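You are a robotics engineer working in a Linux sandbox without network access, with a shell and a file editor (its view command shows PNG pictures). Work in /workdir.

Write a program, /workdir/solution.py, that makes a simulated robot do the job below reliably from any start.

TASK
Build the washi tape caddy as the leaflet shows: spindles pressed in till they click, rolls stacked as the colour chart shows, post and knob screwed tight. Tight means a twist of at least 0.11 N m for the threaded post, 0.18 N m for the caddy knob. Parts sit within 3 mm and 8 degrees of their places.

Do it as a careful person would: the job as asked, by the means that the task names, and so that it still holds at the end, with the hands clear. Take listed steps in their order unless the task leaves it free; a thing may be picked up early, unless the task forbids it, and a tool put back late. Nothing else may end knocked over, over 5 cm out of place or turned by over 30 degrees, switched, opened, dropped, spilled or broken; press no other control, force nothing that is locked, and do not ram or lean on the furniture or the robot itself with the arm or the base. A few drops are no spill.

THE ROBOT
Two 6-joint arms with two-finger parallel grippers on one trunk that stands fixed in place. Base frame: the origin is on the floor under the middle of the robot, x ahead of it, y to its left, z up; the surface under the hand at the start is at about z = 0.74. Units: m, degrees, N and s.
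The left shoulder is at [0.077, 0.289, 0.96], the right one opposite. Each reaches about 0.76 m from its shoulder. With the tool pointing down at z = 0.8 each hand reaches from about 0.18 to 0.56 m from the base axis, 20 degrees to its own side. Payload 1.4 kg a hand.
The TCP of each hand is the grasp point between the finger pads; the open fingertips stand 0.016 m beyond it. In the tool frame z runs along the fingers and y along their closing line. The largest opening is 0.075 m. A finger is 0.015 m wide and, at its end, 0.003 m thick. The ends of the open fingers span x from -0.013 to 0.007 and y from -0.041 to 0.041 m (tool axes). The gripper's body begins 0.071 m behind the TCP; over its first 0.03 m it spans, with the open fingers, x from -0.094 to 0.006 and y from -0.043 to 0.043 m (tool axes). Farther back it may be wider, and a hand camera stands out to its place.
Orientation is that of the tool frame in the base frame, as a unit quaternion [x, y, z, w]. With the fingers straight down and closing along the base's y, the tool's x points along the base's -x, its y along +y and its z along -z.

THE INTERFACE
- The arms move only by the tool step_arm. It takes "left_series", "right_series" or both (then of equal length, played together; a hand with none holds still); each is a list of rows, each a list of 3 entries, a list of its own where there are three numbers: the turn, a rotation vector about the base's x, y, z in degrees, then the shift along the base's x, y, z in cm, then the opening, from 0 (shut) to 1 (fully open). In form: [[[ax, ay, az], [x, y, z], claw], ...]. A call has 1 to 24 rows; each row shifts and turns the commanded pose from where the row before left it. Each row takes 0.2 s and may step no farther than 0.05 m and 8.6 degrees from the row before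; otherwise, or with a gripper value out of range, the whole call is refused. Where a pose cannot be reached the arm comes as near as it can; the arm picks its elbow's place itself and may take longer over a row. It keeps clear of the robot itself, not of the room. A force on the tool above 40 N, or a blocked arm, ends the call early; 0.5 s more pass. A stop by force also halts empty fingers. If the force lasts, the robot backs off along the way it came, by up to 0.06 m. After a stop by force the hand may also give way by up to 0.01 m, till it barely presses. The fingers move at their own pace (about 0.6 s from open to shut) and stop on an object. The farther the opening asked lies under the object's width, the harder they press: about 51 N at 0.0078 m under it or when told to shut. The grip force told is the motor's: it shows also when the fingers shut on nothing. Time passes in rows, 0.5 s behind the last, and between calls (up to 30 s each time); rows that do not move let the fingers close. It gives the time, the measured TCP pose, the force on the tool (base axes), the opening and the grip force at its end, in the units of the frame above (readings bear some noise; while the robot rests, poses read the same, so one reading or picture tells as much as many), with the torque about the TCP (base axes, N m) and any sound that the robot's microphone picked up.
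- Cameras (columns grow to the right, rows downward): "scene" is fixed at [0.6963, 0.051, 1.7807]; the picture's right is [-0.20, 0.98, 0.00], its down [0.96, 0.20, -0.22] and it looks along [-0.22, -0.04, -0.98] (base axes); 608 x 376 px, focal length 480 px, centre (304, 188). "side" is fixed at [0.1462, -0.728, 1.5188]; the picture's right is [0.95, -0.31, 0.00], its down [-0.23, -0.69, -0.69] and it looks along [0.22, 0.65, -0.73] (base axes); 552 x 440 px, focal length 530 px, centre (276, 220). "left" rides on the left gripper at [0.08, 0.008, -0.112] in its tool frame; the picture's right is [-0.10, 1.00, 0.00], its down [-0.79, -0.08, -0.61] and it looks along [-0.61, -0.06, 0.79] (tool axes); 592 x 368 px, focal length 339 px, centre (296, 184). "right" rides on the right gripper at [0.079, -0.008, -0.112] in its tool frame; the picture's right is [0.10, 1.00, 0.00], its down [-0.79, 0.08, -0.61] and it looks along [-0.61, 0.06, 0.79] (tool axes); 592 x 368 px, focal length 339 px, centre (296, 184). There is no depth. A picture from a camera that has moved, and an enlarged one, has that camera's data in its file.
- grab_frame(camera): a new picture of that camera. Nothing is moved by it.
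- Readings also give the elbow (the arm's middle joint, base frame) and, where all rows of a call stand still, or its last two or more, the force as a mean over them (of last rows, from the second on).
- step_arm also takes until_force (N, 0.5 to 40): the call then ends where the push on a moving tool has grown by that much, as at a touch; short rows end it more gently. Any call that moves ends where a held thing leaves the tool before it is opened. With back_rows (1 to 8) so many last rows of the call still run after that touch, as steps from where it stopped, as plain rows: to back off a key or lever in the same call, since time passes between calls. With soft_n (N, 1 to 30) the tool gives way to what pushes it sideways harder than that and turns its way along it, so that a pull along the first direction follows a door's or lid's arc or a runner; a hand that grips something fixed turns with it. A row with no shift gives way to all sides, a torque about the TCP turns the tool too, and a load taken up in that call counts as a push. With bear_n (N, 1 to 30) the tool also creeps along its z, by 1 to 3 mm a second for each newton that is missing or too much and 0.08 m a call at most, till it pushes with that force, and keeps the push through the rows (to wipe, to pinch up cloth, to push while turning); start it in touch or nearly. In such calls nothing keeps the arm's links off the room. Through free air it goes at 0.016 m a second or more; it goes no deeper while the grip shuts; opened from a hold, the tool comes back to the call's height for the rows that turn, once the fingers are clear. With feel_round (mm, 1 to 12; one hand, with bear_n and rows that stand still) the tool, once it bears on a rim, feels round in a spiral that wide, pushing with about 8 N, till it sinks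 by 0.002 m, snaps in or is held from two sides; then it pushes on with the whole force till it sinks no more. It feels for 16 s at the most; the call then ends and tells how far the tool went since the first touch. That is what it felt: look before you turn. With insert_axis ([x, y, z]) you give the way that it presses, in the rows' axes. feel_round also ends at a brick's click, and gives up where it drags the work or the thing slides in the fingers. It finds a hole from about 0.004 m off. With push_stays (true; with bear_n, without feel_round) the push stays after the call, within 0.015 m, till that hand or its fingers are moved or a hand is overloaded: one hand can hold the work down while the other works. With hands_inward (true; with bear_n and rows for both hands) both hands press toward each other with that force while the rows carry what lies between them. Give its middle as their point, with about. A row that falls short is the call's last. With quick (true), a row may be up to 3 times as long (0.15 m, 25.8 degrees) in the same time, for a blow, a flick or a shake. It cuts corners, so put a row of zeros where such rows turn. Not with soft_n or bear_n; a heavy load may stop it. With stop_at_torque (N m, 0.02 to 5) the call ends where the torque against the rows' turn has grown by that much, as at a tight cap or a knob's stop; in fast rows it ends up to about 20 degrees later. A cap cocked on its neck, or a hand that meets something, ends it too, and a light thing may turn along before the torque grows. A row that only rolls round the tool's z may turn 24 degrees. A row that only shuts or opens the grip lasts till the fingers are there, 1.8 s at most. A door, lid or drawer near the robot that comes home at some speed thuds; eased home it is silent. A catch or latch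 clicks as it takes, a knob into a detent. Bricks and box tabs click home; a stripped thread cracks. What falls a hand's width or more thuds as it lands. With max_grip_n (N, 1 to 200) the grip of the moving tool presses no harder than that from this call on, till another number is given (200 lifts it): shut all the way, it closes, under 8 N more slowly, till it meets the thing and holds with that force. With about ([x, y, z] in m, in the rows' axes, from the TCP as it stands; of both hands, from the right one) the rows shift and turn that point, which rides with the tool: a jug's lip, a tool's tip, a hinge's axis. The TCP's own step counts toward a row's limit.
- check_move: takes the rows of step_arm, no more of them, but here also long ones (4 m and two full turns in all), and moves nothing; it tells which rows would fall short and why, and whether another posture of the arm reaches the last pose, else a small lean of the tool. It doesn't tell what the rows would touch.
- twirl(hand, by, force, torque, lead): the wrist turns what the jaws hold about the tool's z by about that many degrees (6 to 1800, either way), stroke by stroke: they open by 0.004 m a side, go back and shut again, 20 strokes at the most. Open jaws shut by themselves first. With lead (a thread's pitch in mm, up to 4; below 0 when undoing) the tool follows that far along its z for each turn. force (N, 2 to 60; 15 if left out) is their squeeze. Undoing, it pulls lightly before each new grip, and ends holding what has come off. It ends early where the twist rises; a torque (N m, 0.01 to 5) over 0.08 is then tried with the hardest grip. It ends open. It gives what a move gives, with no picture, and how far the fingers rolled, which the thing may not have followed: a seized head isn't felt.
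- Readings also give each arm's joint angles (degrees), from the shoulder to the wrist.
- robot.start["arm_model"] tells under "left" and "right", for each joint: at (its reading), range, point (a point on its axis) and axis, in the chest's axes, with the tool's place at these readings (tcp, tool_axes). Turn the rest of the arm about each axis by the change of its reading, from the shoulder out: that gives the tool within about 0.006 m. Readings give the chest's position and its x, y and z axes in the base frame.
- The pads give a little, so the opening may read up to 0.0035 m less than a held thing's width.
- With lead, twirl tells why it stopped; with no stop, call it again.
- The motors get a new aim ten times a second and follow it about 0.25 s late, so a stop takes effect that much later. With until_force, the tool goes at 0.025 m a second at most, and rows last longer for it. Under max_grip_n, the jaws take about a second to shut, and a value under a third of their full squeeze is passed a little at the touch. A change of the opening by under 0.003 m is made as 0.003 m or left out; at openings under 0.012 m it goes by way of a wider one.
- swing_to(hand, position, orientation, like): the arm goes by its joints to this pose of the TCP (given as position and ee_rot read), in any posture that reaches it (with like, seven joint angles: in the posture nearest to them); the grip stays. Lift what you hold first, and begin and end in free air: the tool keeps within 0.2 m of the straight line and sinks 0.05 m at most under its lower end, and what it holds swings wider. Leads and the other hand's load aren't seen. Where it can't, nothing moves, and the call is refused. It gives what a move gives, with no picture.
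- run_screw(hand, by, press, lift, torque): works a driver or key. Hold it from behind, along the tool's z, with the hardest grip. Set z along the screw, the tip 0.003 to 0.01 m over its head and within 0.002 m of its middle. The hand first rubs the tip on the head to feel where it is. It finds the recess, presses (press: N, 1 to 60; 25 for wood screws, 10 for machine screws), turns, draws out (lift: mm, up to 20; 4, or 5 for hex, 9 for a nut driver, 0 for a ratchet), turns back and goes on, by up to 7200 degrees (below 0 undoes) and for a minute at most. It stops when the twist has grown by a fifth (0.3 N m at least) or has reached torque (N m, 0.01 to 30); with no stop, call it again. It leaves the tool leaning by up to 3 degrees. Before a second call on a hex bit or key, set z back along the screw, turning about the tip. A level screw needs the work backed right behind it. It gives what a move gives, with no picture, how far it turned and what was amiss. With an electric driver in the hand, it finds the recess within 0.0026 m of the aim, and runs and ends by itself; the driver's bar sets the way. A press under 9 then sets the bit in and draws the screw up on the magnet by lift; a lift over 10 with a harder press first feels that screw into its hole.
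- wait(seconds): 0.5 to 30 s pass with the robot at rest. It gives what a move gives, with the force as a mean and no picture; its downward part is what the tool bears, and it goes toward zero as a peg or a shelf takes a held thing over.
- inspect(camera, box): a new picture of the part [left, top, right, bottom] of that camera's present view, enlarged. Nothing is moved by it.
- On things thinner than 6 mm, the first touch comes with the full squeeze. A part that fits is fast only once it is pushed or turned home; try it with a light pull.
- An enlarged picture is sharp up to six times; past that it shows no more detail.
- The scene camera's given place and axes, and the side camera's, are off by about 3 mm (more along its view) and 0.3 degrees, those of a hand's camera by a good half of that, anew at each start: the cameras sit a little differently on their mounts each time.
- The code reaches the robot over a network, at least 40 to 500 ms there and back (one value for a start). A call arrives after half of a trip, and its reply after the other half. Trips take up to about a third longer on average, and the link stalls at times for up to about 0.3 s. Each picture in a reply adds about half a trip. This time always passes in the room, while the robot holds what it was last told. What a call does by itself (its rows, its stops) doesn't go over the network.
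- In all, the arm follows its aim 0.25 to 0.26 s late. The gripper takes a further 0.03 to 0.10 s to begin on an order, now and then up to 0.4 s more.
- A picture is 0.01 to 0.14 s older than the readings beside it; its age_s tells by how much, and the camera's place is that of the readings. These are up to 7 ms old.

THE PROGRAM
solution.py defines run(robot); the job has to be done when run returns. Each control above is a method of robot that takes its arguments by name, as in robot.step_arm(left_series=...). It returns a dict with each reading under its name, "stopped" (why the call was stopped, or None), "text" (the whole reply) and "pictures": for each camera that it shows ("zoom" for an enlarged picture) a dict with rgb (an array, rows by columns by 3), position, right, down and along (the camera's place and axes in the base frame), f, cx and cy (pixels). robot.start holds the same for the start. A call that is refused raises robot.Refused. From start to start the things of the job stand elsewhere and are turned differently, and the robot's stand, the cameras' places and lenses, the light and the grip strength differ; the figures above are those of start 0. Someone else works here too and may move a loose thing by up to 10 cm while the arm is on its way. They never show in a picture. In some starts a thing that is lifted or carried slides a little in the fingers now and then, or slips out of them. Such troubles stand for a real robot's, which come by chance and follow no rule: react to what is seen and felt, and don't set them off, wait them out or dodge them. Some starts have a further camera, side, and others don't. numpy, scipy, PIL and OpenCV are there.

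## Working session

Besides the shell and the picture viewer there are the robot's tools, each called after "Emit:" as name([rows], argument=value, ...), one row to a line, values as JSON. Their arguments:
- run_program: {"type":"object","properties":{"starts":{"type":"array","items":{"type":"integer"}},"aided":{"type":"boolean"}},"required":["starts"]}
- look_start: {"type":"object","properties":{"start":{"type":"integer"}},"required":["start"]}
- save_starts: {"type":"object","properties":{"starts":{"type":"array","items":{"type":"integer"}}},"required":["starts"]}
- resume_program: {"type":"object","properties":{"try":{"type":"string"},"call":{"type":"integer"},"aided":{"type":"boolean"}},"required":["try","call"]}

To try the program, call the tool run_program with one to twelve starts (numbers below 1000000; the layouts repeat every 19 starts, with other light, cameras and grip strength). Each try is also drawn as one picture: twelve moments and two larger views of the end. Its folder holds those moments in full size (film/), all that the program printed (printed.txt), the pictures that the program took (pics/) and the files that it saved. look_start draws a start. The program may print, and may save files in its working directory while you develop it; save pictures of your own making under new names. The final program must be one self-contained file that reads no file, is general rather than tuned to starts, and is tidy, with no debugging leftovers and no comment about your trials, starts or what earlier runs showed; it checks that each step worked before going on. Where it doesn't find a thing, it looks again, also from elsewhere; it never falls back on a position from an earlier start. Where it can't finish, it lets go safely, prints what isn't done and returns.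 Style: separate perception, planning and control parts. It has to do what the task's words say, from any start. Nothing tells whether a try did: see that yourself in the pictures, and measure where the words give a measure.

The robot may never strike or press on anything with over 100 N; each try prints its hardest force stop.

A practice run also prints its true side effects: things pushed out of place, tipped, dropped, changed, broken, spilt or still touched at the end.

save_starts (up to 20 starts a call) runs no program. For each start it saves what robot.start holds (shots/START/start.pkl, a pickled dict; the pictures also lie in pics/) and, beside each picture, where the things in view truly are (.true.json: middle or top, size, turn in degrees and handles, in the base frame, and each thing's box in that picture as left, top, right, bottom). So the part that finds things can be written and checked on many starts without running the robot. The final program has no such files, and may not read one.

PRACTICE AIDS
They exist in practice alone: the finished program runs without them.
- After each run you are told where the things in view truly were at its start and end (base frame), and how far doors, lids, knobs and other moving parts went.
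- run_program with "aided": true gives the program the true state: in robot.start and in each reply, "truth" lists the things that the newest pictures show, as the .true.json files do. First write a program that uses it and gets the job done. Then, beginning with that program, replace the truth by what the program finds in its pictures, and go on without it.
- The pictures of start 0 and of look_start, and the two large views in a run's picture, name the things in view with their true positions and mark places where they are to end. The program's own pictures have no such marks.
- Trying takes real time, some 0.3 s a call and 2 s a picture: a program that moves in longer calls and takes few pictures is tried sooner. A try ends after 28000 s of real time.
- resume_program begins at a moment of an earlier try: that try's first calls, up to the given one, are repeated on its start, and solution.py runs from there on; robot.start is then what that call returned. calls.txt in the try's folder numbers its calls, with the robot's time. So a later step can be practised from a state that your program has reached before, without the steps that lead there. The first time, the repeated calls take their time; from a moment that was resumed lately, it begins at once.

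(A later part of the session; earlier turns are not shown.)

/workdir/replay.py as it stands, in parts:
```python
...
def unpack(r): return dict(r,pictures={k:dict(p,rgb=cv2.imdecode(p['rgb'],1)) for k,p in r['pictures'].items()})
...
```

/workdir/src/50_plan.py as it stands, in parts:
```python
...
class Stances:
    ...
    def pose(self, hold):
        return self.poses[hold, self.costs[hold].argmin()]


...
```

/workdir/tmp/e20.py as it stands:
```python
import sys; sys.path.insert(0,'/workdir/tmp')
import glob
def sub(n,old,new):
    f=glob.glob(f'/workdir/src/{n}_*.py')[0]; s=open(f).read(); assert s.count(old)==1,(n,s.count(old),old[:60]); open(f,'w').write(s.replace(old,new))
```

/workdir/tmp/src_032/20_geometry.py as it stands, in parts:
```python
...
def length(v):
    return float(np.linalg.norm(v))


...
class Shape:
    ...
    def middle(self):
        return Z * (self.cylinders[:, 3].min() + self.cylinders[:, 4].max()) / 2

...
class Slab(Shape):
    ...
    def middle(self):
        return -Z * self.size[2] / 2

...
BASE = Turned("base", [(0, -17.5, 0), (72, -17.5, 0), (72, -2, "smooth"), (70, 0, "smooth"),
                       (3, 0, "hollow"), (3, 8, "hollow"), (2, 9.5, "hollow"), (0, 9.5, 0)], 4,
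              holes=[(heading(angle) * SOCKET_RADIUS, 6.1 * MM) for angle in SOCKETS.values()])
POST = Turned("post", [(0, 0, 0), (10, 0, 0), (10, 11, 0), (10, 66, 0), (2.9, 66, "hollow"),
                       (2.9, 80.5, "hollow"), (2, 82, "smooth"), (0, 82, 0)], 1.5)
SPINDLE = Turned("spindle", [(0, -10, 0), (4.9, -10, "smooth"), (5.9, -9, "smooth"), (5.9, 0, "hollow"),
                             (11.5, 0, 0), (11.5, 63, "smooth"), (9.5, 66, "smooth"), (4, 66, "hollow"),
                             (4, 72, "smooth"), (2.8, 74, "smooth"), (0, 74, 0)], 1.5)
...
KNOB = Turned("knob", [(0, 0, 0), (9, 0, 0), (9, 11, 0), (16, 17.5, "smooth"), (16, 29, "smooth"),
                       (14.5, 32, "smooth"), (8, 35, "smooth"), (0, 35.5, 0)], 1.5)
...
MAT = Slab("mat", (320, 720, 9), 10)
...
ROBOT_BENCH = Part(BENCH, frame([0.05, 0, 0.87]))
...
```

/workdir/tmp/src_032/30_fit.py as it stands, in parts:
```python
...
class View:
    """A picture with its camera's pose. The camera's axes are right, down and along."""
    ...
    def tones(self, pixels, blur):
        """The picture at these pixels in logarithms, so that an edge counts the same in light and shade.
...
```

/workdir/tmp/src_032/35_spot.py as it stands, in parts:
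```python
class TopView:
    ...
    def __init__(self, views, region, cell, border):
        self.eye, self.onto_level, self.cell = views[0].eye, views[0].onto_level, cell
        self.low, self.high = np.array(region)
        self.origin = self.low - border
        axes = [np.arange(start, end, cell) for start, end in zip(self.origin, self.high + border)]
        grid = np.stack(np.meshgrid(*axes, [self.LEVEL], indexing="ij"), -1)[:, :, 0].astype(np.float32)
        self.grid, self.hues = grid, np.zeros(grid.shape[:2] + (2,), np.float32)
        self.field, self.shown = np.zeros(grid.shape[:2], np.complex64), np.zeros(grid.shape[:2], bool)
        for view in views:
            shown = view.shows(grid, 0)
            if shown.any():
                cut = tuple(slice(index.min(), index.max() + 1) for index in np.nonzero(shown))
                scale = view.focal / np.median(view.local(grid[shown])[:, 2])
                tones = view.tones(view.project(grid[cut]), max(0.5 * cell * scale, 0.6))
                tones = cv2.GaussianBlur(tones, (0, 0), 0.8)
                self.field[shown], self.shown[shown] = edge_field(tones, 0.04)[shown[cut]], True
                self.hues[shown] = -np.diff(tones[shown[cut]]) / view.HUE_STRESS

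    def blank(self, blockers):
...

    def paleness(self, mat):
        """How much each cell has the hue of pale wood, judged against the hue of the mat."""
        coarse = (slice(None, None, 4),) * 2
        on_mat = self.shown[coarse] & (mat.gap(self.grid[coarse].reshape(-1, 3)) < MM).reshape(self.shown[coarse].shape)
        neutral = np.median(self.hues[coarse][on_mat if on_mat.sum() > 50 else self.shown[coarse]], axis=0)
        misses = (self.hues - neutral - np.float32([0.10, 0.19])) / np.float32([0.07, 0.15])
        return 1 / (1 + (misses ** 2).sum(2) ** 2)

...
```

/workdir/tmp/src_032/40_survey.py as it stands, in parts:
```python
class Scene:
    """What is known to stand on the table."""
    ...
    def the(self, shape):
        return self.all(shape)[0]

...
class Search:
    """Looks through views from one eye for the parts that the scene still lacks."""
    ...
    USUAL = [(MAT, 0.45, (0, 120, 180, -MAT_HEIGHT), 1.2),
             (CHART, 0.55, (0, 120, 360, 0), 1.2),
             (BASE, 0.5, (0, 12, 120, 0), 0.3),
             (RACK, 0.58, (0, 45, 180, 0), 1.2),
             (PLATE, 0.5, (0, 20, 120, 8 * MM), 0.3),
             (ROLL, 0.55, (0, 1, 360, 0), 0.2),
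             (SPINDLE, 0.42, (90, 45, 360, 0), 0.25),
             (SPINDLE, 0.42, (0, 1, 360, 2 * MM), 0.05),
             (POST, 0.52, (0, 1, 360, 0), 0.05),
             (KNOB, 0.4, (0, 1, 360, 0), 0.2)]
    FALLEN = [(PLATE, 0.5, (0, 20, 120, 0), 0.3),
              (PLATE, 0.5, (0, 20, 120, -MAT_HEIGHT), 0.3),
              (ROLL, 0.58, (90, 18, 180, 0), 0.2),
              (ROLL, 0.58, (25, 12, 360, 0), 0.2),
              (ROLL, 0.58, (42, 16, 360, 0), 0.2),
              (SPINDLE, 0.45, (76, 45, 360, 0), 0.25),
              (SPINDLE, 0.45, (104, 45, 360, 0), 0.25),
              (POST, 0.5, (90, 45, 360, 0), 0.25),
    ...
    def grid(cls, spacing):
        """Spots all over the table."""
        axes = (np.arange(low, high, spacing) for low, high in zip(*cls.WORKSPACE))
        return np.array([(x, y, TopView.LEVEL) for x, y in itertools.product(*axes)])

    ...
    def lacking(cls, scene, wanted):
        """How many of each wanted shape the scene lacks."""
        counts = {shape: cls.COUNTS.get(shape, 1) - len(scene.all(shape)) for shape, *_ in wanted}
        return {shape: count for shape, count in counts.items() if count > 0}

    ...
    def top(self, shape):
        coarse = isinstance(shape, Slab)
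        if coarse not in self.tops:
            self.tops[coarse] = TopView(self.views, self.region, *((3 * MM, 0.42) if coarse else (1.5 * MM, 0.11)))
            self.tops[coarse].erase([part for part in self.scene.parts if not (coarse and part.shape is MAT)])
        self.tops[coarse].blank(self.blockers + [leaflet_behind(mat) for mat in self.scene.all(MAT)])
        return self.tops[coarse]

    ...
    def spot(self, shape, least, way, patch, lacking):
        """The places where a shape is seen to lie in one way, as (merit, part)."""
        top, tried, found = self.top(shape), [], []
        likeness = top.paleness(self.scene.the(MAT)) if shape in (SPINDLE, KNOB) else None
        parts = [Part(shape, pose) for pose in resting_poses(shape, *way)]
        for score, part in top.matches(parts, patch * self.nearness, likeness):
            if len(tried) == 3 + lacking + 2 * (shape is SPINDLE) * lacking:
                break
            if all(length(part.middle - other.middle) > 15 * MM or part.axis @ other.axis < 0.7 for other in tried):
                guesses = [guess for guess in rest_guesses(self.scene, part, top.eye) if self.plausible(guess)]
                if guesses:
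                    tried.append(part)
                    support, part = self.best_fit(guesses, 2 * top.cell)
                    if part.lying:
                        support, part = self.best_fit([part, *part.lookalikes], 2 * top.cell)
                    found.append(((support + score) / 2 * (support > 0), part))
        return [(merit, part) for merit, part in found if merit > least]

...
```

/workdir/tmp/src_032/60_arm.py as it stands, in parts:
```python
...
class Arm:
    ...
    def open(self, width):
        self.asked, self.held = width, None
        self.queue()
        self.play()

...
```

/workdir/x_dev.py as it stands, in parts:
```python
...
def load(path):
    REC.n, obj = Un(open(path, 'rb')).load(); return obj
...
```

View /workdir/tmp/o.png

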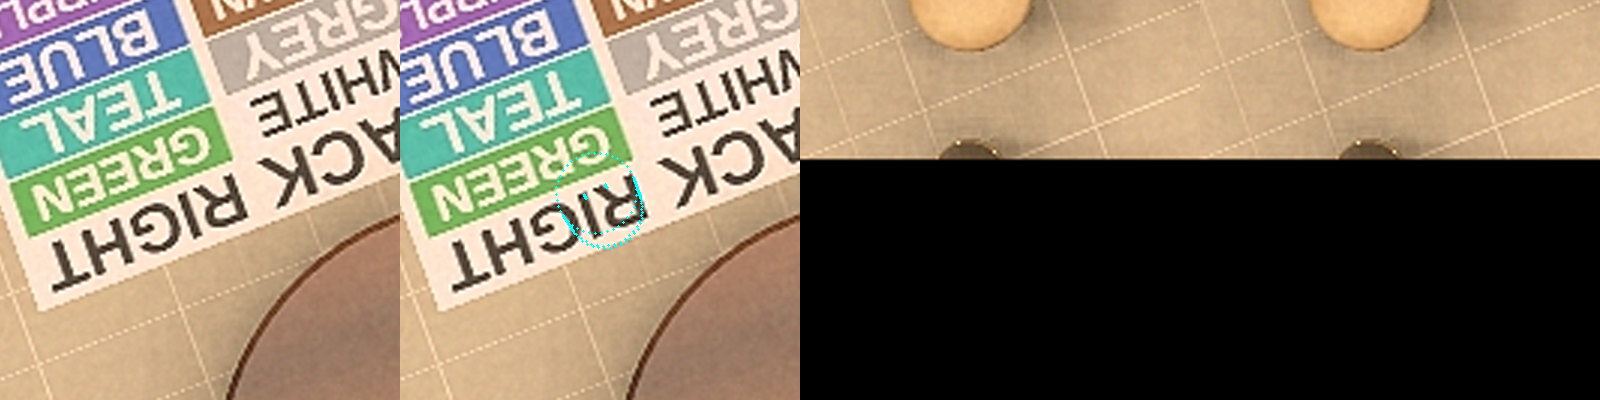

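```bash
cd /workdir/tmp; cat > e25.py <<'E'
from e20 import sub
sub('35','''        self.grid, self.hues = grid, np.zeros(grid.shape[:2] + (2,), np.float32)
''','''        self.grid, self.tones = grid, np.zeros_like(grid)
''')
sub('35','''                self.hues[shown] = -np.diff(tones[shown[cut]]) / view.HUE_STRESS
''','''                self.tones[shown] = tones[shown[cut]]
''')
sub('35','''    def paleness(self, mat):
        """How much each cell has the hue of pale wood, judged against the hue of the mat."""
''','''    def likeness(self, shape, mat):
        """How much each cell has the colour of a shape's wood, pale or dark, judged against the mat; None for other shapes."""
        if shape not in (SPINDLE, KNOB, POST):
            return None
''')
sub('35','''        neutral = np.median(self.hues[coarse][on_mat if on_mat.sum() > 50 else self.shown[coarse]], axis=0)
        misses = (self.hues - neutral - np.float32([0.10, 0.19])) / np.float32([0.07, 0.15])
''','''        tones = self.tones - np.median(self.tones[coarse][on_mat if on_mat.sum() > 50 else self.shown[coarse]], axis=0)
        if shape is POST:
            return np.clip(-tones.mean(2) / 0.35, 0, 1)
        misses = (-np.diff(tones) / View.HUE_STRESS - np.float32([0.10, 0.19])) / np.float32([0.07, 0.15])
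''')
sub('40','''        likeness = top.paleness(self.scene.the(MAT)) if shape in (SPINDLE, KNOB) else None
''','''        likeness = None if shape is MAT else top.likeness(shape, self.scene.the(MAT))
''')
sub('40','''             (POST, 0.52, (0, 1, 360, 0), 0.05),
             (KNOB, 0.4, (0, 1, 360, 0), 0.2)]''','''             (KNOB, 0.4, (0, 1, 360, 0), 0.2),
             (POST, 0.52, (0, 1, 360, 0), 0.05)]''')
E
python e25.py; cat > sq.py <<'E'
"""first-survey post/knob candidates over recorded runs"""
from v3 import *
import pickle,glob
runs=sorted(glob.glob('/workdir/runs/032_*')+glob.glob('/workdir/runs/029_*')+glob.glob('/workdir/runs/021_*'))[int(sys.argv[1])::2]
sp=Search.spot; last={}
def spot(s,sh,least,*a):
    r=sp(s,sh,0 if sh in (POST,KNOB) else least,*a); last[sh]=r
    return [x for x in r if x[0]>least]
Search.spot=spot
for run in runs:
    log=pickle.load(open(f'{run}/record.pkl','rb'))
    ks=[k for k in range(1,16) if log[k][0]=='inspect' and log[k][1]['camera']=='scene']
    views=[View(list(unpack(log[k][2])['pictures'].values())[0]) for k in ks]; del log
    sc=Scene(); S=Search(sc,views,[ROBOT_BENCH]); S.run(Search.USUAL); b=sc.the(BASE).pose[:3,3]; out=''
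    for sh,off in ((POST,[.07,-.135]),(KNOB,[.02,-.125])):
        c=[(m,length(p.middle[:2]-b[:2]-off)<.025) for m,p in last[sh]]
        out+=f' {sh.name} true {max([m for m,t in c if t],default=0):.2f} false {max([m for m,t in c if not t],default=0):.2f}'
    print(run.split('/')[-1],out,[(s.name,c) for s,c in Search.lacking(sc,Search.USUAL).items()],flush=True)
E
(python sq.py 0 > sq0.txt 2>&1 &) ; python sq.py 1 > sq1.txt 2>&1; sleep 15; cat sq0.txt sq1.txt
```

```text
021_start39  post true 0.70 false 0.35 knob true 0.00 false 0.80 []
021_start42  post true 0.85 false 0.40 knob true 0.00 false 0.74 []
021_start48  post true 0.83 false 0.45 knob true 0.84 false 0.26 []
021_start55  post true 0.81 false 0.31 knob true 0.00 false 0.74 []
021_start62  post true 0.45 false 0.28 knob true 0.00 false 0.76 [('post', 1)]
021_start70  post true 0.79 false 0.34 knob true 0.00 false 0.91 []
029_start113  post true 0.61 false 0.39 knob true 0.00 false 0.68 []
029_start76  post true 0.62 false 0.34 knob true 0.00 false 0.52 []
029_start78  post true 0.85 false 0.44 knob true 0.00 false 0.58 []
029_start80  post true 0.69 false 0.33 knob true 0.00 false 0.63 []
029_start82  post true 0.82 false 0.35 knob true 0.00 false 0.84 []
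029_start84  post true 0.80 false 0.30 knob true 0.00 false 0.61 []
032_start113  post true 0.60 false 0.39 knob true 0.00 false 0.68 []
032_start87  post true 0.89 false 0.49 knob true 0.00 false 0.85 [('roll', 1)]
032_start89  post true 0.70 false 0.38 knob true 0.00 false 0.92 []
032_start91  post true 0.89 false 0.31 knob true 0.82 false 0.20 []
032_start93  post true 0.90 false 0.48 knob true 0.00 false 0.75 []
032_start96  post true 0.41 false 0.32 knob true 0.00 false 0.80 [('post', 1)]
021_start41  post true 0.84 false 0.43 knob true 0.00 false 0.82 []
021_start44  post true 0.51 false 0.32 knob true 0.00 false 0.57 [('post', 1)]
021_start49  post true 0.81 false 0.46 knob true 0.00 false 0.81 []
021_start59  post true 0.88 false 0.36 knob true 0.00 false 0.46 []
021_start66  post true 0.86 false 0.42 knob true 0.00 false 0.77 []
021_start75  post true 0.87 false 0.34 knob true 0.00 false 0.71 []
029_start74  post true 0.79 false 0.33 knob true 0.00 false 0.75 []
029_start77  post true 0.35 false 0.28 knob true 0.00 false 0.81 [('post', 1)]
029_start79  post true 0.86 false 0.31 knob true 0.00 false 0.85 []
029_start81  post true 0.73 false 0.35 knob true 0.00 false 0.84 []
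029_start83  post true 0.78 false 0.43 knob true 0.00 false 0.44 []
029_start85  post true 0.81 false 0.45 knob true 0.00 false 0.80 []
032_start86  post true 0.82 false 0.40 knob true 0.47 false 0.20 []
032_start88  post true 0.30 false 0.25 knob true 0.50 false 0.00 [('post', 1)]
032_start90  post true 0.79 false 0.43 knob true 0.00 false 0.45 []
032_start92  post true 0.30 false 0.32 knob true 0.00 false 0.53 [('post', 1)]
032_start95  post true 0.87 false 0.43 knob true 0.00 false 0.50 []
032_start97  post true 0.79 false 0.37 knob true 0.00 false 0.56 []
```

```bash
cd /workdir; ls; wc -l src/*; cat src/35_spot.py
```

```text
build.sh
calib1.py
calib2.py
calib3.py
calib4.py
dev.py
devlib.py
e2.py
e3.py
e4.py
lib0.py
meas.py
measure2.py
mock.py
mont.py
pics
replay.py
runs
shots
solution.py
src
start0
t_cal.py
t_cal2.py
t_cal3.py
t_fing.py
t_plan.py
t_show.py
t_spot.py
t_spot2.py
t_within.py
tmp
x_1.py
x_10.py
x_2.py
x_3.py
x_4.py
x_5.py
x_6.py
x_7.py
x_8.py
x_9.py
x_collect.py
x_dev.py
x_lib.py
    25 src/10_head.py
   481 src/20_geometry.py
    89 src/25_linkage.py
   298 src/30_fit.py
   114 src/35_spot.py
   314 src/40_survey.py
   110 src/45_calibrate.py
   482 src/50_plan.py
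   220 src/60_arm.py
   516 src/70_work.py
   146 src/80_job.py
    14 src/90_run.py
  2809 total
class TopView:
    """Views from one eye laid out on the level of the mat, where a part looks alike wherever it is."""

    LEVEL = TABLE_HEIGHT + MAT_HEIGHT

    def __init__(self, views, region, cell, border):
        self.eye, self.onto_level, self.cell = views[0].eye, views[0].onto_level, cell
        self.low, self.high = np.array(region)
        self.origin = self.low - border
        axes = [np.arange(start, end, cell) for start, end in zip(self.origin, self.high + border)]
        grid = np.stack(np.meshgrid(*axes, [self.LEVEL], indexing="ij"), -1)[:, :, 0].astype(np.float32)
        self.grid, self.tones = grid, np.zeros_like(grid)
        self.field, self.shown = np.zeros(grid.shape[:2], np.complex64), np.zeros(grid.shape[:2], bool)
        for view in views:
            shown = view.shows(grid, 0)
            if shown.any():
                cut = tuple(slice(index.min(), index.max() + 1) for index in np.nonzero(shown))
                scale = view.focal / np.median(view.local(grid[shown])[:, 2])
                tones = view.tones(view.project(grid[cut]), max(0.5 * cell * scale, 0.6))
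                tones = cv2.GaussianBlur(tones, (0, 0), 0.8)
                self.field[shown], self.shown[shown] = edge_field(tones, 0.04)[shown[cut]], True
                self.tones[shown] = tones[shown[cut]]

    def blank(self, blockers):
        """Leaves out what lies behind these things."""
        coarse = self.grid[::4, ::4].reshape(-1, 3).astype(float)
        hidden = np.any([blocker.hides(coarse, self.eye) for blocker in blockers], axis=0)
        hidden = cv2.resize(hidden.reshape(self.grid[::4, ::4].shape[:2]).astype(np.uint8), None, fx=4, fy=4)
        self.shown &= hidden[:self.shown.shape[0], :self.shown.shape[1]] == 0
        self.field *= self.shown

    def likeness(self, shape, mat):
        """How much each cell has the colour of a shape's wood, pale or dark, judged against the mat; None for other shapes."""
        if shape not in (SPINDLE, KNOB, POST):
            return None
        coarse = (slice(None, None, 4),) * 2
        on_mat = self.shown[coarse] & (mat.gap(self.grid[coarse].reshape(-1, 3)) < MM).reshape(self.shown[coarse].shape)
        tones = self.tones - np.median(self.tones[coarse][on_mat if on_mat.sum() > 50 else self.shown[coarse]], axis=0)
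        if shape is POST:
            return np.clip(-tones.mean(2) / 0.35, 0, 1)
        misses = (-np.diff(tones) / View.HUE_STRESS - np.float32([0.10, 0.19])) / np.float32([0.07, 0.15])
        return 1 / (1 + (misses ** 2).sum(2) ** 2)

    def erase(self, parts):
        """Blanks the edges of known parts, so that they are not taken for others."""
        known = np.zeros(self.field.shape, np.uint8)
        for part in parts:
            rows = visible_edges([part], self.eye)
            for stretch in np.linspace(-0.5, 0.5, 5) * part.shape.spacing:
                cells = self.cells(rows[:, :3] + stretch * rows[:, 3:6])
                known[tuple(cells[((cells >= 0) & (cells < known.shape)).all(1)].T)] = 1
        self.field[cv2.dilate(known, np.ones((3, 3), np.uint8)) > 0] = 0

    def cells(self, points):
        return np.round((self.onto_level(points, self.LEVEL)[:, :2] - self.origin) / self.cell).astype(int)

    def matches(self, parts, patch, likeness=None):
        """The likeliest places for parts that are posed over the origin, as (score, part), best first.

        likeness tells how well each cell's colour suits the parts.
        """
        found = []
        counts = np.maximum(np.round((self.high - self.low) / patch), 1).astype(int)
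        size = (self.high - self.low) / counts
        reach = np.ceil(size / self.cell / 2).astype(int) + 1
        for index in np.ndindex(*counts):
            centre = np.round((self.low + size * (np.array(index) + 0.5) - self.origin) / self.cell).astype(int)
            if self.shown[tuple(slice(c - r, c + r) for c, r in zip(centre, reach))].any():
                place = np.r_[self.origin + centre * self.cell, self.LEVEL]
                for part in parts:
                    shift = self.onto_level(place, part.middle[2]) - part.middle
                    found += self.peaks(part.at(shifted(part.pose, shift)), place, reach, likeness)
        return sorted(found, key=lambda match: -match[0])

    def swept(self, layer, points, weights, reach):
        """The weighted sum of a layer under the points, for every shift of them within reach."""
        total = np.zeros(2 * reach + 1, layer.dtype)
        for (row, column), weight in zip(self.cells(points) - reach, weights.astype(layer.dtype)):
            window = layer[row:row + total.shape[0], column:column + total.shape[1]]
            if window.shape == total.shape:
                total += weight * window
        return total.real / len(points)

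    def peaks(self, part, place, reach, likeness):
        rows = thinned(visible_edges([part], self.eye), 90)
        along = unit(self.onto_level(rows[:, :3] + 1e-4 * rows[:, 3:6], self.LEVEL)
                     - self.onto_level(rows[:, :3], self.LEVEL))
        weights = -(along[:, 0] - 1j * along[:, 1]) ** 2
        spots = self.onto_level(rows[:, :3], self.LEVEL)[:, :2]
        spots -= spots.mean(0)
        one_side = spots @ np.linalg.svd(spots, full_matrices=False)[2][1] > 0
        halves = [self.swept(self.field, rows[side, :3], weights[side], reach) for side in (one_side, ~one_side)]
        scores = (halves[0] + halves[1] + 2 * np.minimum(*halves)) / 4
        if likeness is not None:
            face = thinned(part.face, 23)
            scores *= self.swept(likeness, face, np.ones(len(face)), reach)
        tops = np.argwhere((scores == cv2.dilate(scores, np.ones((9, 9)))) & (scores > 0.1))
        found = []
        for top in sorted(tops, key=lambda top: -scores[tuple(top)])[:6]:
            middle = self.onto_level(place + np.r_[(top - reach) * self.cell, 0], part.middle[2])
            found.append((scores[tuple(top)], part.at(shifted(part.pose, middle - part.middle))))
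        return found


def resting_poses(shape, tilt, turns=1, sweep=360, rise=0.0):
    """A shape's poses at a tilt (degrees), on the mat's level, with its middle over the origin."""
    poses = []
    for angle in np.arange(turns) * sweep / turns:
        rotation = turn(Z * angle * DEG) @ turn(Y * tilt * DEG)
        middle, lowest = rotation @ shape.middle, (shape.skin(3 * MM) @ rotation[2]).min()
        poses.append(frame([-middle[0], -middle[1], TopView.LEVEL + rise - lowest], rotation))
    return poses
```

```bash
cd /workdir; cat src/40_survey.py; cat tmp/sq.py; cat tmp/sp.py; cat build.sh
```

```text
class Scene:
    """What is known to stand on the table."""

    def __init__(self):
        self.parts = []

    def all(self, shape):
        return [part for part in self.parts if part.shape is shape]

    def the(self, shape):
        return self.all(shape)[0]

    def screens(self, part):
        """The things that may hide some of a part."""
        return [other for other in self.near(part.middle, 0.15, [part]) if other.shape not in (MAT, CHART)]

    def near(self, place, radius, but=()):
        return [part for part in self.parts
                if part not in but and length(part.middle - place) < radius + part.shape.extent]

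    def floors(self):
        return [part for part in self.parts if part.shape in (MAT, RACK, BASE)]

    def ground(self, points):
        """The height of the surface that a thing would rest on at these points."""
        flat = np.array(points, float).reshape(-1, 3)
        heights = np.full(len(flat), TABLE_HEIGHT)
        for floor in self.floors():
            flat[:, 2] = floor.pose[2, 3] - 2.5 * MM
            heights = np.where(floor.gap(flat) < 0, np.maximum(heights, floor.pose[2, 3]), heights)
        return heights.reshape(np.shape(points)[:-1])

    def settled(self, part):
        """The part as it comes to rest at its place: flat, or tipped over the mat's edge."""
        skin = apply(part.pose, part.shape.skin(3 * MM)) - part.middle

        def height(rotation):
            points = skin @ rotation.T
            return float((self.ground(points + part.middle) - points[:, 2]).max())

        best, lowest = np.eye(3), height(np.eye(3))
        under = self.ground(skin[skin[:, 2] < skin[:, 2].min() + 4 * MM] + part.middle)
        if np.ptp(under) > 0 and self.all(MAT):
            for axis in around(bearing(self.the(MAT).pose[:3, 0]) + np.arange(8) * 45 * DEG):
                for tilt in np.arange(2, 29, 2) * DEG:
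                    level = height(turn(axis * tilt))
                    if level < lowest - 0.2 * MM:
                        best, lowest = turn(axis * tilt), level
        centre = np.r_[part.middle[:2], lowest]
        return part.at(frame(centre, best) @ frame(-part.middle) @ part.pose)

    def crowded(self, part):
        """Whether the part would be inside a known one."""
        skin = apply(part.pose, part.shape.skin(6 * MM) * 0.75 + part.shape.middle * 0.25)
        return any(other.gap(skin).min() < -1.5 * MM for other in self.near(part.middle, part.shape.extent)
                   if other.shape not in (MAT, CHART, RACK))

    def propped(self, part):
        """Whether a known thing is there to hold up the high side of a tipped part."""
        skin = apply(part.pose, part.shape.skin(3 * MM))
        high = skin[skin[:, 2] > skin[:, 2].min() + 7 * MM]
        return any(other.gap(high).min() < 6 * MM for other in self.near(part.middle, part.shape.extent))


def rest_guesses(scene, part, eye):
    """Where along its line of sight a spotted part may rest, and how it would lie there."""
    if isinstance(part.shape, Slab) or part.shape is BASE:
        return [part]
    if part.shape is SPINDLE and part.axis[2] > 0.9:
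        holes = [apply(rack.pose, hole) for rack in scene.all(RACK) for hole in RACK_HOLES]
        return [part.at(frame(hole)) for hole in holes if length(hole - part.pose[:3, 3]) < 8 * MM]
    if part.shape is PLATE:
        return [part]
    guesses, sight = [], (part.middle - eye) / (part.middle[2] - eye[2])
    for level in sorted({TABLE_HEIGHT, *(floor.pose[2, 3] for floor in scene.floors())}):
        moved = part.at(shifted(part.pose, sight * (level - TopView.LEVEL)))
        for nudge in np.array([(0, 0, 0), (4, 4, 0), (-4, -4, 0), (4, -4, 0), (-4, 4, 0)]) * MM:
            if abs(scene.ground(moved.middle + nudge) - level) < MM:
                rested = scene.settled(moved.at(shifted(moved.pose, nudge)))
                back = part.middle + sight * (rested.middle[2] - part.middle[2]) - rested.middle
                guess = rested.at(shifted(rested.pose, back))
                if all(angle_between(guess.axis, other.axis) > 5 * DEG
                       or abs(guess.middle[2] - other.middle[2]) > 2.5 * MM for other in guesses):
                    guesses.append(guess)
    return guesses


def rest_doubt(part, shift):
    """How far off a resting part may be, if its place is known to within shift (MM)."""
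    tilt, rise = (5, 0.8) if part.tipped else (0.3, 0.3)
    spin = 0.3 if isinstance(part.shape, Turned) and not part.shape.holes and abs(part.axis[2]) > 0.7 else 5
    return spread([tilt, tilt, spin], [shift, shift, rise])


def refit(scene, part, views, reach, blockers):
    """A resting part moved onto its edges in the views, and how well they bear it out."""
    doubt, blockers = rest_doubt(part, 3), [*scene.screens(part), *blockers]
    fit = fit_edges([part], views, part.middle, doubt, reach, blockers)
    views = [view for view in views if view.shows(part.middle, -30)]
    if part.tipped and views and fit.support < 0.85:
        tilts = turns_within(8 * DEG, 4 * DEG, unit(np.cross(Z, part.axis)), part.middle)
        fit = best_of(fit, seek_edges([part], views, part.middle, doubt, MM, blockers, shifts_within(7 * MM, MM, X, Y), tilts))
    fitted = part.at(fit.motion @ part.pose)
    return fitted, fit.support * (fitted.slant > part.slant / 2 - DEG)


def fit_closely(part, view, blockers):
    """The fit of a resting part in a hand's view from near by; it may be shifted, turned or tipped."""
    doubt, shifts = spread(0.4, 2.5) + rest_doubt(part, 1.5), shifts_within(24 * MM, 2 * MM, X, Y)
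    fit = fit_edges([part], [view], part.middle, doubt, 7 * MM, blockers)
    if fit.support < Fit.CLEAR or part.lying:
        turns = turns_within(24 * DEG * (part.lying or part.shape is PLATE), 4 * DEG, Z, part.middle)
        fit = best_of(fit, seek_edges([part], [view], part.middle, doubt, 1.5 * MM, blockers, shifts, turns))
    if fit.support < Fit.CLEAR:
        tilts = [tilt for axis in around(np.arange(4) * 45 * DEG) for tilt in turns_within(20 * DEG, 10 * DEG, axis, part.middle)]
        tipped = seek_edges([part], [view], part.middle, doubt + spread([5, 5, 0], [0, 0, 3]), 1.5 * MM, blockers, shifts, tilts)
        fit = tipped if tipped.support > Fit.CLEAR + 0.08 else fit
    return fit


def tint(scene, part, points, views, blockers=()):
    """The colour at some points of a part, in logarithms, against the mat's in the same light."""
    ring = part.middle + np.concatenate([(part.shape.extent * share + 12 * MM) * around(np.arange(36) * 10 * DEG)
                                         for share in (1.0, 1.25, 1.5)])
    ring[:, 2] = scene.ground(ring)
    ring = ring[(ring[:, 2] < TopView.LEVEL + MM) & (scene.the(CHART).gap(ring) > 2 * MM)]
    for blocker in (*scene.near(part.middle, 0.2, [part, scene.the(MAT)]), *blockers):
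        points, ring = (spots[~blocker.hides(spots, views[0].eye)] for spots in (points, ring))
    tints = []
    for view in views:
        own, ground = points[view.shows(points)], ring[view.shows(ring)]
        if len(own) > 2 and len(ground) > 5:
            light = np.log(view.colours(ground) + 20) - (ground[:, 2:] < TABLE_HEIGHT + MM) * TABLE_TINT
            tints.extend(np.log(view.colours(own) + 20) - np.median(light, axis=0))
    return np.median(tints, axis=0) if tints else None


TABLE_TINT = np.array([0.02, -0.06, -0.18])
TINTS = {"black": (-0.92, -0.87, -0.78), "brown": (-0.21, -0.44, -0.65), "grey": (-0.11, -0.05, 0.0),
         "white": (0.26, 0.28, 0.30), "red": (0.09, -0.68, -0.66), "orange": (0.22, -0.20, -0.77),
         "yellow": (0.24, 0.18, -0.69), "pink": (0.23, -0.05, 0.12), "purple": (-0.24, -0.52, 0.12),
         "blue": (-0.74, -0.41, 0.12), "teal": (-0.84, 0.03, 0.08), "green": (-0.58, -0.01, -0.49)}


def name_colours(tints, names):
    """Gives each tint a different one of the names; None where none is near enough."""
    misses = np.linalg.norm(np.array(tints)[:, None] - np.array([TINTS[name] for name in names]), axis=2)
    named = [None] * len(tints)
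    for row, column in zip(*linear_sum_assignment(np.minimum(misses, 0.8) ** 2)):
        if misses[row, column] < 0.55:
            named[row] = names[column]
    return named


def read_chart(scene, views, blockers=()):
    """The colours of each stack from the bottom up, or None if the chart can't be read."""
    chart = scene.the(CHART)
    ends = np.array([(x, y, 0) for x in (-4, -2, 0, 2, 4) for y in (-27.2, -26.2, 26.2, 27.2)]) * MM
    cells = [X * x + Y * y for y in CHART_COLUMNS.values() for x in CHART_ROWS]
    for pose in (chart.pose, chart.pose @ frame(rotation=turn(Z * np.pi))):
        tints = [tint(scene, chart, apply(pose, centre + ends), views, blockers) for centre in cells]
        if all(cell is not None for cell in tints):
            names = name_colours(tints, list(TINTS))
            if None not in names:
                return {stack: names[4 * k:4 * k + 4] for k, stack in enumerate(CHART_COLUMNS)}
    return None


def leaflet_behind(mat):
    """The leaflet leans back from a line just behind the mat."""
    back = mat.pose[:3, 0] * np.sign(mat.pose[0, 0])
    rotation = turn(Z * bearing(back)) @ turn(Y * -61 * DEG)
    foot = np.r_[(mat.pose[:3, 3] + back * (MAT.size[0] / 2 + 0.03))[:2], TABLE_HEIGHT]
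    return Part(LEAFLET, frame(foot + rotation[:, 0] * LEAFLET.size[0] / 2, rotation))


class Search:
    """Looks through views from one eye for the parts that the scene still lacks."""

    WORKSPACE = ((0.15, -0.58), (0.82, 0.58))
    COUNTS = {ROLL: 12, SPINDLE: 3}
    # The ways that things lie: shape, least merit, (tilt, turns, sweep, rise), size of the patches searched.
    USUAL = [(MAT, 0.45, (0, 120, 180, -MAT_HEIGHT), 1.2),
             (CHART, 0.55, (0, 120, 360, 0), 1.2),
             (BASE, 0.5, (0, 12, 120, 0), 0.3),
             (RACK, 0.58, (0, 45, 180, 0), 1.2),
             (PLATE, 0.5, (0, 20, 120, 8 * MM), 0.3),
             (ROLL, 0.55, (0, 1, 360, 0), 0.2),
             (SPINDLE, 0.42, (90, 45, 360, 0), 0.25),
             (SPINDLE, 0.42, (0, 1, 360, 2 * MM), 0.05),
             (KNOB, 0.4, (0, 1, 360, 0), 0.2),
             (POST, 0.52, (0, 1, 360, 0), 0.05)]
    FALLEN = [(PLATE, 0.5, (0, 20, 120, 0), 0.3),
              (PLATE, 0.5, (0, 20, 120, -MAT_HEIGHT), 0.3),
              (ROLL, 0.58, (90, 18, 180, 0), 0.2),
              (ROLL, 0.58, (25, 12, 360, 0), 0.2),
              (ROLL, 0.58, (42, 16, 360, 0), 0.2),
              (SPINDLE, 0.45, (76, 45, 360, 0), 0.25),
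              (SPINDLE, 0.45, (104, 45, 360, 0), 0.25),
              (POST, 0.5, (90, 45, 360, 0), 0.25),
              (POST, 0.5, (76, 45, 360, 0), 0.25),
              (POST, 0.5, (104, 45, 360, 0), 0.25),
              (KNOB, 0.42, (90, 24, 360, 0), 0.2),
              (KNOB, 0.42, (180, 1, 360, 0), 0.2)]

    def __init__(self, scene, views, blockers, region=WORKSPACE, phantoms=()):
        """phantoms are parts that once seemed to be there, and weren't at a closer look."""
        self.scene, self.views, self.blockers, self.region, self.phantoms = scene, views, blockers, region, phantoms
        self.nearness = float(np.clip(views[0].eye[2] - TABLE_HEIGHT, 0.45, 1.0))
        self.tops = {}

    @classmethod
    def grid(cls, spacing):
        """Spots all over the table."""
        axes = (np.arange(low, high, spacing) for low, high in zip(*cls.WORKSPACE))
        return np.array([(x, y, TopView.LEVEL) for x, y in itertools.product(*axes)])

    @classmethod
    def within_sight(cls, scene, view, gripper, phantoms=()):
        """A search of as much of the table as a hand's camera shows well."""
        grid = cls.grid(0.02)
        shown = grid[view.shows(grid) & (np.linalg.norm(grid - view.eye, axis=1) < 0.52), :2]
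        region = (shown.min(0), shown.max(0) + 0.02) if len(shown) else cls.WORKSPACE
        return cls(scene, [view], [ROBOT_BENCH, gripper], region, phantoms)

    @classmethod
    def lacking(cls, scene, wanted):
        """How many of each wanted shape the scene lacks."""
        counts = {shape: cls.COUNTS.get(shape, 1) - len(scene.all(shape)) for shape, *_ in wanted}
        return {shape: count for shape, count in counts.items() if count > 0}

    def recheck(self, parts):
        """Drops those of some known parts that the views don't bear out, and gives them."""
        doubted = [part for part in parts if refit(self.scene, part, self.views, 4 * MM, self.blockers)[1] < 0.45]
        self.scene.parts = [part for part in self.scene.parts if part not in doubted]
        return doubted

    @classmethod
    def restore(cls, scene, parts):
        """Takes back known parts that a search has neither found nor ruled out: they may be hidden."""
        for part in parts:
            most = 1 if part.colour else cls.COUNTS.get(part.shape, 1)
            if sum(other.name == part.name for other in scene.parts) < most and not scene.crowded(part):
                scene.parts.append(part)

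    def top(self, shape):
        coarse = isinstance(shape, Slab)
        if coarse not in self.tops:
            self.tops[coarse] = TopView(self.views, self.region, *((3 * MM, 0.42) if coarse else (1.5 * MM, 0.11)))
            self.tops[coarse].erase([part for part in self.scene.parts if not (coarse and part.shape is MAT)])
        self.tops[coarse].blank(self.blockers + [leaflet_behind(mat) for mat in self.scene.all(MAT)])
        return self.tops[coarse]

    def run(self, wanted):
        for shape, lacking in self.lacking(self.scene, wanted).items():
            if shape is MAT or self.scene.all(MAT):
                found = [pair for way in wanted if way[0] is shape for pair in self.spot(*way, lacking)]
                self.take(shape, [part for _, part in sorted(found, key=lambda pair: -pair[0])], lacking)

    def take(self, shape, candidates, lacking):
        taken = []
        for part in candidates:
            if isinstance(shape, Slab):
                part.pose = levelled(part.pose)
            if len(taken) < lacking and not self.scene.crowded(part):
                taken.append(part)
                self.scene.parts.append(part)
        if shape is ROLL and taken:
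            self.name_rolls(taken)
        for top in self.tops.values():
            top.erase([part for part in taken if part.shape is not MAT])

    def name_rolls(self, rolls):
        tints = {roll: tint(self.scene, roll, roll.face, self.views, self.blockers) for roll in rolls}
        tints = {roll: value for roll, value in tints.items() if value is not None}
        free = [name for name in TINTS if all(roll.colour != name for roll in self.scene.all(ROLL))]
        for roll, name in zip(tints, name_colours(list(tints.values()), free) if tints else ()):
            roll.colour = name
        self.scene.parts = [part for part in self.scene.parts if part.shape is not ROLL or part.colour]

    def spot(self, shape, least, way, patch, lacking):
        """The places where a shape is seen to lie in one way, as (merit, part)."""
        top, tried, found = self.top(shape), [], []
        likeness = None if shape is MAT else top.likeness(shape, self.scene.the(MAT))
        parts = [Part(shape, pose) for pose in resting_poses(shape, *way)]
        for score, part in top.matches(parts, patch * self.nearness, likeness):
            if len(tried) == 3 + lacking + 2 * (shape is SPINDLE) * lacking:
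                break
            if all(length(part.middle - other.middle) > 15 * MM or part.axis @ other.axis < 0.7 for other in tried):
                guesses = [guess for guess in rest_guesses(self.scene, part, top.eye) if self.plausible(guess)]
                if guesses:
                    tried.append(part)
                    support, part = self.best_fit(guesses, 2 * top.cell)
                    if part.lying:
                        support, part = self.best_fit([part, *part.lookalikes], 2 * top.cell)
                    found.append(((support + score) / 2 * (support > 0), part))
        return [(merit, part) for merit, part in found if merit > least]

    def plausible(self, part):
        """Whether a part can rest so, and enough of it shows from behind the known ones to judge by."""
        if self.scene.crowded(part) or (part.tipped and not self.scene.propped(part)):
            return False
        return isinstance(part.shape, Slab) or exposure(part, self.views[0].eye, self.scene.screens(part)) > 0.55

    def best_fit(self, guesses, reach):
        """The support and the part for the best of some guesses; a phantom has no support."""
        fitted = [refit(self.scene, guess, self.views, reach, self.blockers) for guess in guesses]
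        return max(((support * (not self.ruled_out(part)), part) for part, support in fitted), key=lambda pair: pair[0])

    def ruled_out(self, part):
        return any(other.shape is part.shape and length(other.middle - part.middle) < 10 * MM
                   and abs(other.axis @ part.axis) > np.cos(10 * DEG) for other in self.phantoms)


"""first-survey post/knob candidates over recorded runs"""
from v3 import *
import pickle,glob
runs=sorted(glob.glob('/workdir/runs/032_*')+glob.glob('/workdir/runs/029_*')+glob.glob('/workdir/runs/021_*'))[int(sys.argv[1])::2]
sp=Search.spot; last={}
def spot(s,sh,least,*a):
    r=sp(s,sh,0 if sh in (POST,KNOB) else least,*a); last[sh]=r
    return [x for x in r if x[0]>least]
Search.spot=spot
for run in runs:
    log=pickle.load(open(f'{run}/record.pkl','rb'))
    ks=[k for k in range(1,16) if log[k][0]=='inspect' and log[k][1]['camera']=='scene']
    views=[View(list(unpack(log[k][2])['pictures'].values())[0]) for k in ks]; del log
    sc=Scene(); S=Search(sc,views,[ROBOT_BENCH]); S.run(Search.USUAL); b=sc.the(BASE).pose[:3,3]; out=''
    for sh,off in ((POST,[.07,-.135]),(KNOB,[.02,-.125])):
        c=[(m,length(p.middle[:2]-b[:2]-off)<.025) for m,p in last[sh]]
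        out+=f' {sh.name} true {max([m for m,t in c if t],default=0):.2f} false {max([m for m,t in c if not t],default=0):.2f}'
    print(run.split('/')[-1],out,[(s.name,c) for s,c in Search.lacking(sc,Search.USUAL).items()],flush=True)
from v3 import *
import pickle
run=sys.argv[1]; shape=globals()[sys.argv[2]]
log=pickle.load(open(f'/workdir/runs/{run}/record.pkl','rb'))
ks=[k for k in range(1,20) if log[k][0]=='inspect' and log[k][1]['camera']=='scene']
views=[View(list(unpack(log[k][2])['pictures'].values())[0]) for k in ks]
J,P,sc0=fresh(run,0)
sc=Scene(); S=Search(sc,views,[ROBOT_BENCH])
bf=Search.best_fit
def best_fit(s,guesses,reach):
    r=bf(s,guesses,reach)
    if guesses[0].shape is shape: print('  fit',r[1].middle.round(3),'%.2f'%r[0])
    return r
Search.best_fit=best_fit
sp=Search.spot
def spot(s,sh,*a):
    r=sp(s,sh,*a)
    if sh is shape: print([(round(float(m),2),p.middle.round(3).tolist()) for m,p in r])
    return r
Search.spot=spot
m=TopView.matches
def matches(s,parts,*a):
    r=m(s,parts,*a)
    if parts[0].shape is shape: print([(round(float(x),2),p.middle[:2].round(3).tolist()) for x,p in r[:12]])
    return r
TopView.matches=matches
S.run(Search.USUAL)
pts=np.array([p.middle for p in sc.all(shape)]+[eval(a) for a in sys.argv[3:]]); ims=[]
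for p in pts:
    v=max(views,key=lambda v:v.shows(p+np.array([[.03,.03,0],[-.03,-.03,0],[.03,-.03,0],[-.03,.03,0]])).sum()); u=v.project(p); s=3
    im=cv2.warpAffine(v.rgb,np.array([[s,0,200-u[0]*s+1],[0,s,200-u[1]*s+1]]),(400,400),flags=cv2.INTER_CUBIC); im2=im.copy()
    for q in sc.all(shape):
        for w in (v.project(visible_edges([q],v.eye)[:,:3])-u)*s+200: cv2.circle(im2,(int(w[0]),int(w[1])),1,(0,255,255),-1)
    ims+=[im,im2]
cv2.imwrite('o.png',np.hstack(ims)[...,::-1])
#!/bin/bash
# ./build.sh            final program (log lines stripped)
# ./build.sh x_3.py     program with the development harness
cd /workdir
if [ $# -gt 0 ]; then cat src/[0-9]*.py x_dev.py "$@" > solution.py
else cat src/[0-9]*.py | grep -Ev '^\s*(note|ckpt)\(' > solution.py; fi
```

```bash
cd /workdir/tmp; for r in 032_start88 032_start92; do python sp.py $r POST; cp o.png o_$r.png; done; diff src_032/35_spot.py ../src/35_spot.py; diff src_032/40_survey.py ../src/40_survey.py; grep -i -m3 "post" ../runs/032_start88/notes.txt ../runs/032_start92/notes.txt
```

```text
[(0.35, [0.602, -0.209]), (0.27, [0.229, 0.005]), (0.27, [0.231, -0.131]), (0.25, [0.231, -0.124]), (0.23, [0.181, -0.125]), (0.23, [0.213, -0.01]), (0.23, [0.205, -0.008]), (0.22, [0.185, 0.019]), (0.22, [0.571, -0.3]), (0.21, [0.23, 0.028]), (0.21, [0.169, 0.006]), (0.21, [0.229, -0.109])]
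  fit [ 0.6  -0.21  0.79] 0.24
  fit [0.23 0.   0.78] 0.20
  fit [ 0.23 -0.13  0.78] 0.23
  fit [ 0.18 -0.12  0.78] 0.18
[]
[(0.41, [0.558, -0.193]), (0.37, [0.562, -0.185]), (0.33, [0.67, -0.316]), (0.31, [0.179, -0.068]), (0.3, [0.655, 0.554]), (0.28, [0.179, -0.087]), (0.28, [0.478, -0.145]), (0.28, [0.669, -0.308]), (0.26, [0.669, -0.317]), (0.25, [0.68, -0.314]), (0.24, [0.654, 0.513]), (0.23, [0.57, 0.155])]
  fit [ 0.56 -0.19  0.79] 0.20
  fit [ 0.67 -0.32  0.78] 0.28
  fit [ 0.17 -0.07  0.78] 0.33
  fit [0.66 0.56 0.78] 0.06
[]
12c12
<         self.grid, self.hues = grid, np.zeros(grid.shape[:2] + (2,), np.float32)
---
>         self.grid, self.tones = grid, np.zeros_like(grid)
22c22
<                 self.hues[shown] = -np.diff(tones[shown[cut]]) / view.HUE_STRESS
---
>                 self.tones[shown] = tones[shown[cut]]
32,33c32,35
<     def paleness(self, mat):
<         """How much each cell has the hue of pale wood, judged against the hue of the mat."""
---
>     def likeness(self, shape, mat):
>         """How much each cell has the colour of a shape's wood, pale or dark, judged against the mat; None for other shapes."""
>         if shape not in (SPINDLE, KNOB, POST):
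>             return None
36,37c38,41
<         neutral = np.median(self.hues[coarse][on_mat if on_mat.sum() > 50 else self.shown[coarse]], axis=0)
<         misses = (self.hues - neutral - np.float32([0.10, 0.19])) / np.float32([0.07, 0.15])
---
>         tones = self.tones - np.median(self.tones[coarse][on_mat if on_mat.sum() > 50 else self.shown[coarse]], axis=0)
>         if shape is POST:
>             return np.clip(-tones.mean(2) / 0.35, 0, 1)
>         misses = (-np.diff(tones) / View.HUE_STRESS - np.float32([0.10, 0.19])) / np.float32([0.07, 0.15])
191,192c191,192
<              (POST, 0.52, (0, 1, 360, 0), 0.05),
<              (KNOB, 0.4, (0, 1, 360, 0), 0.2)]
---
>              (KNOB, 0.4, (0, 1, 360, 0), 0.2),
>              (POST, 0.52, (0, 1, 360, 0), 0.05)]
284c284
<         likeness = top.paleness(self.scene.the(MAT)) if shape in (SPINDLE, KNOB) else None
---
>         likeness = None if shape is MAT else top.likeness(shape, self.scene.the(MAT))
../runs/032_start88/notes.txt:[45] STEP post 113.5
../runs/032_start88/notes.txt:[50] pick post right 0.4215 sup=0.15/183 d=[-0.05  0.04 -0.   -1.89 10.51  0.24] sd=[0.43 0.25 0.5  0.19 0.6  0.43]
../runs/032_start88/notes.txt:[50] MISHAP the post is not where it was
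../runs/032_start92/notes.txt:[45] STEP post 136
../runs/032_start92/notes.txt:[49] pick post right 0.2469 sup=0.88/195 d=[-0.01  0.04 -0.    3.67 -0.46 -0.03] sd=[0.09 0.21 0.5  0.34 0.09 0.41]Traceback (most recent call last):
  File "/workdir/tmp/sp.py", line 35, in <module>
    cv2.imwrite('o.png',np.hstack(ims)[...,::-1])
                        ~~~~~~~~~^^^^^
    return _nx.concatenate(arrs, 1, dtype=dtype, casting=casting)
           ~~~~~~~~~~~~~~~^^^^^^^^^^^^^^^^^^^^^^^^^^^^^^^^^^^^^^^
ValueError: need at least one array to concatenate
Traceback (most recent call last):
  File "/workdir/tmp/sp.py", line 35, in <module>
    cv2.imwrite('o.png',np.hstack(ims)[...,::-1])
                        ~~~~~~~~~^^^^^
ValueError: need at least one array to concatenate
```

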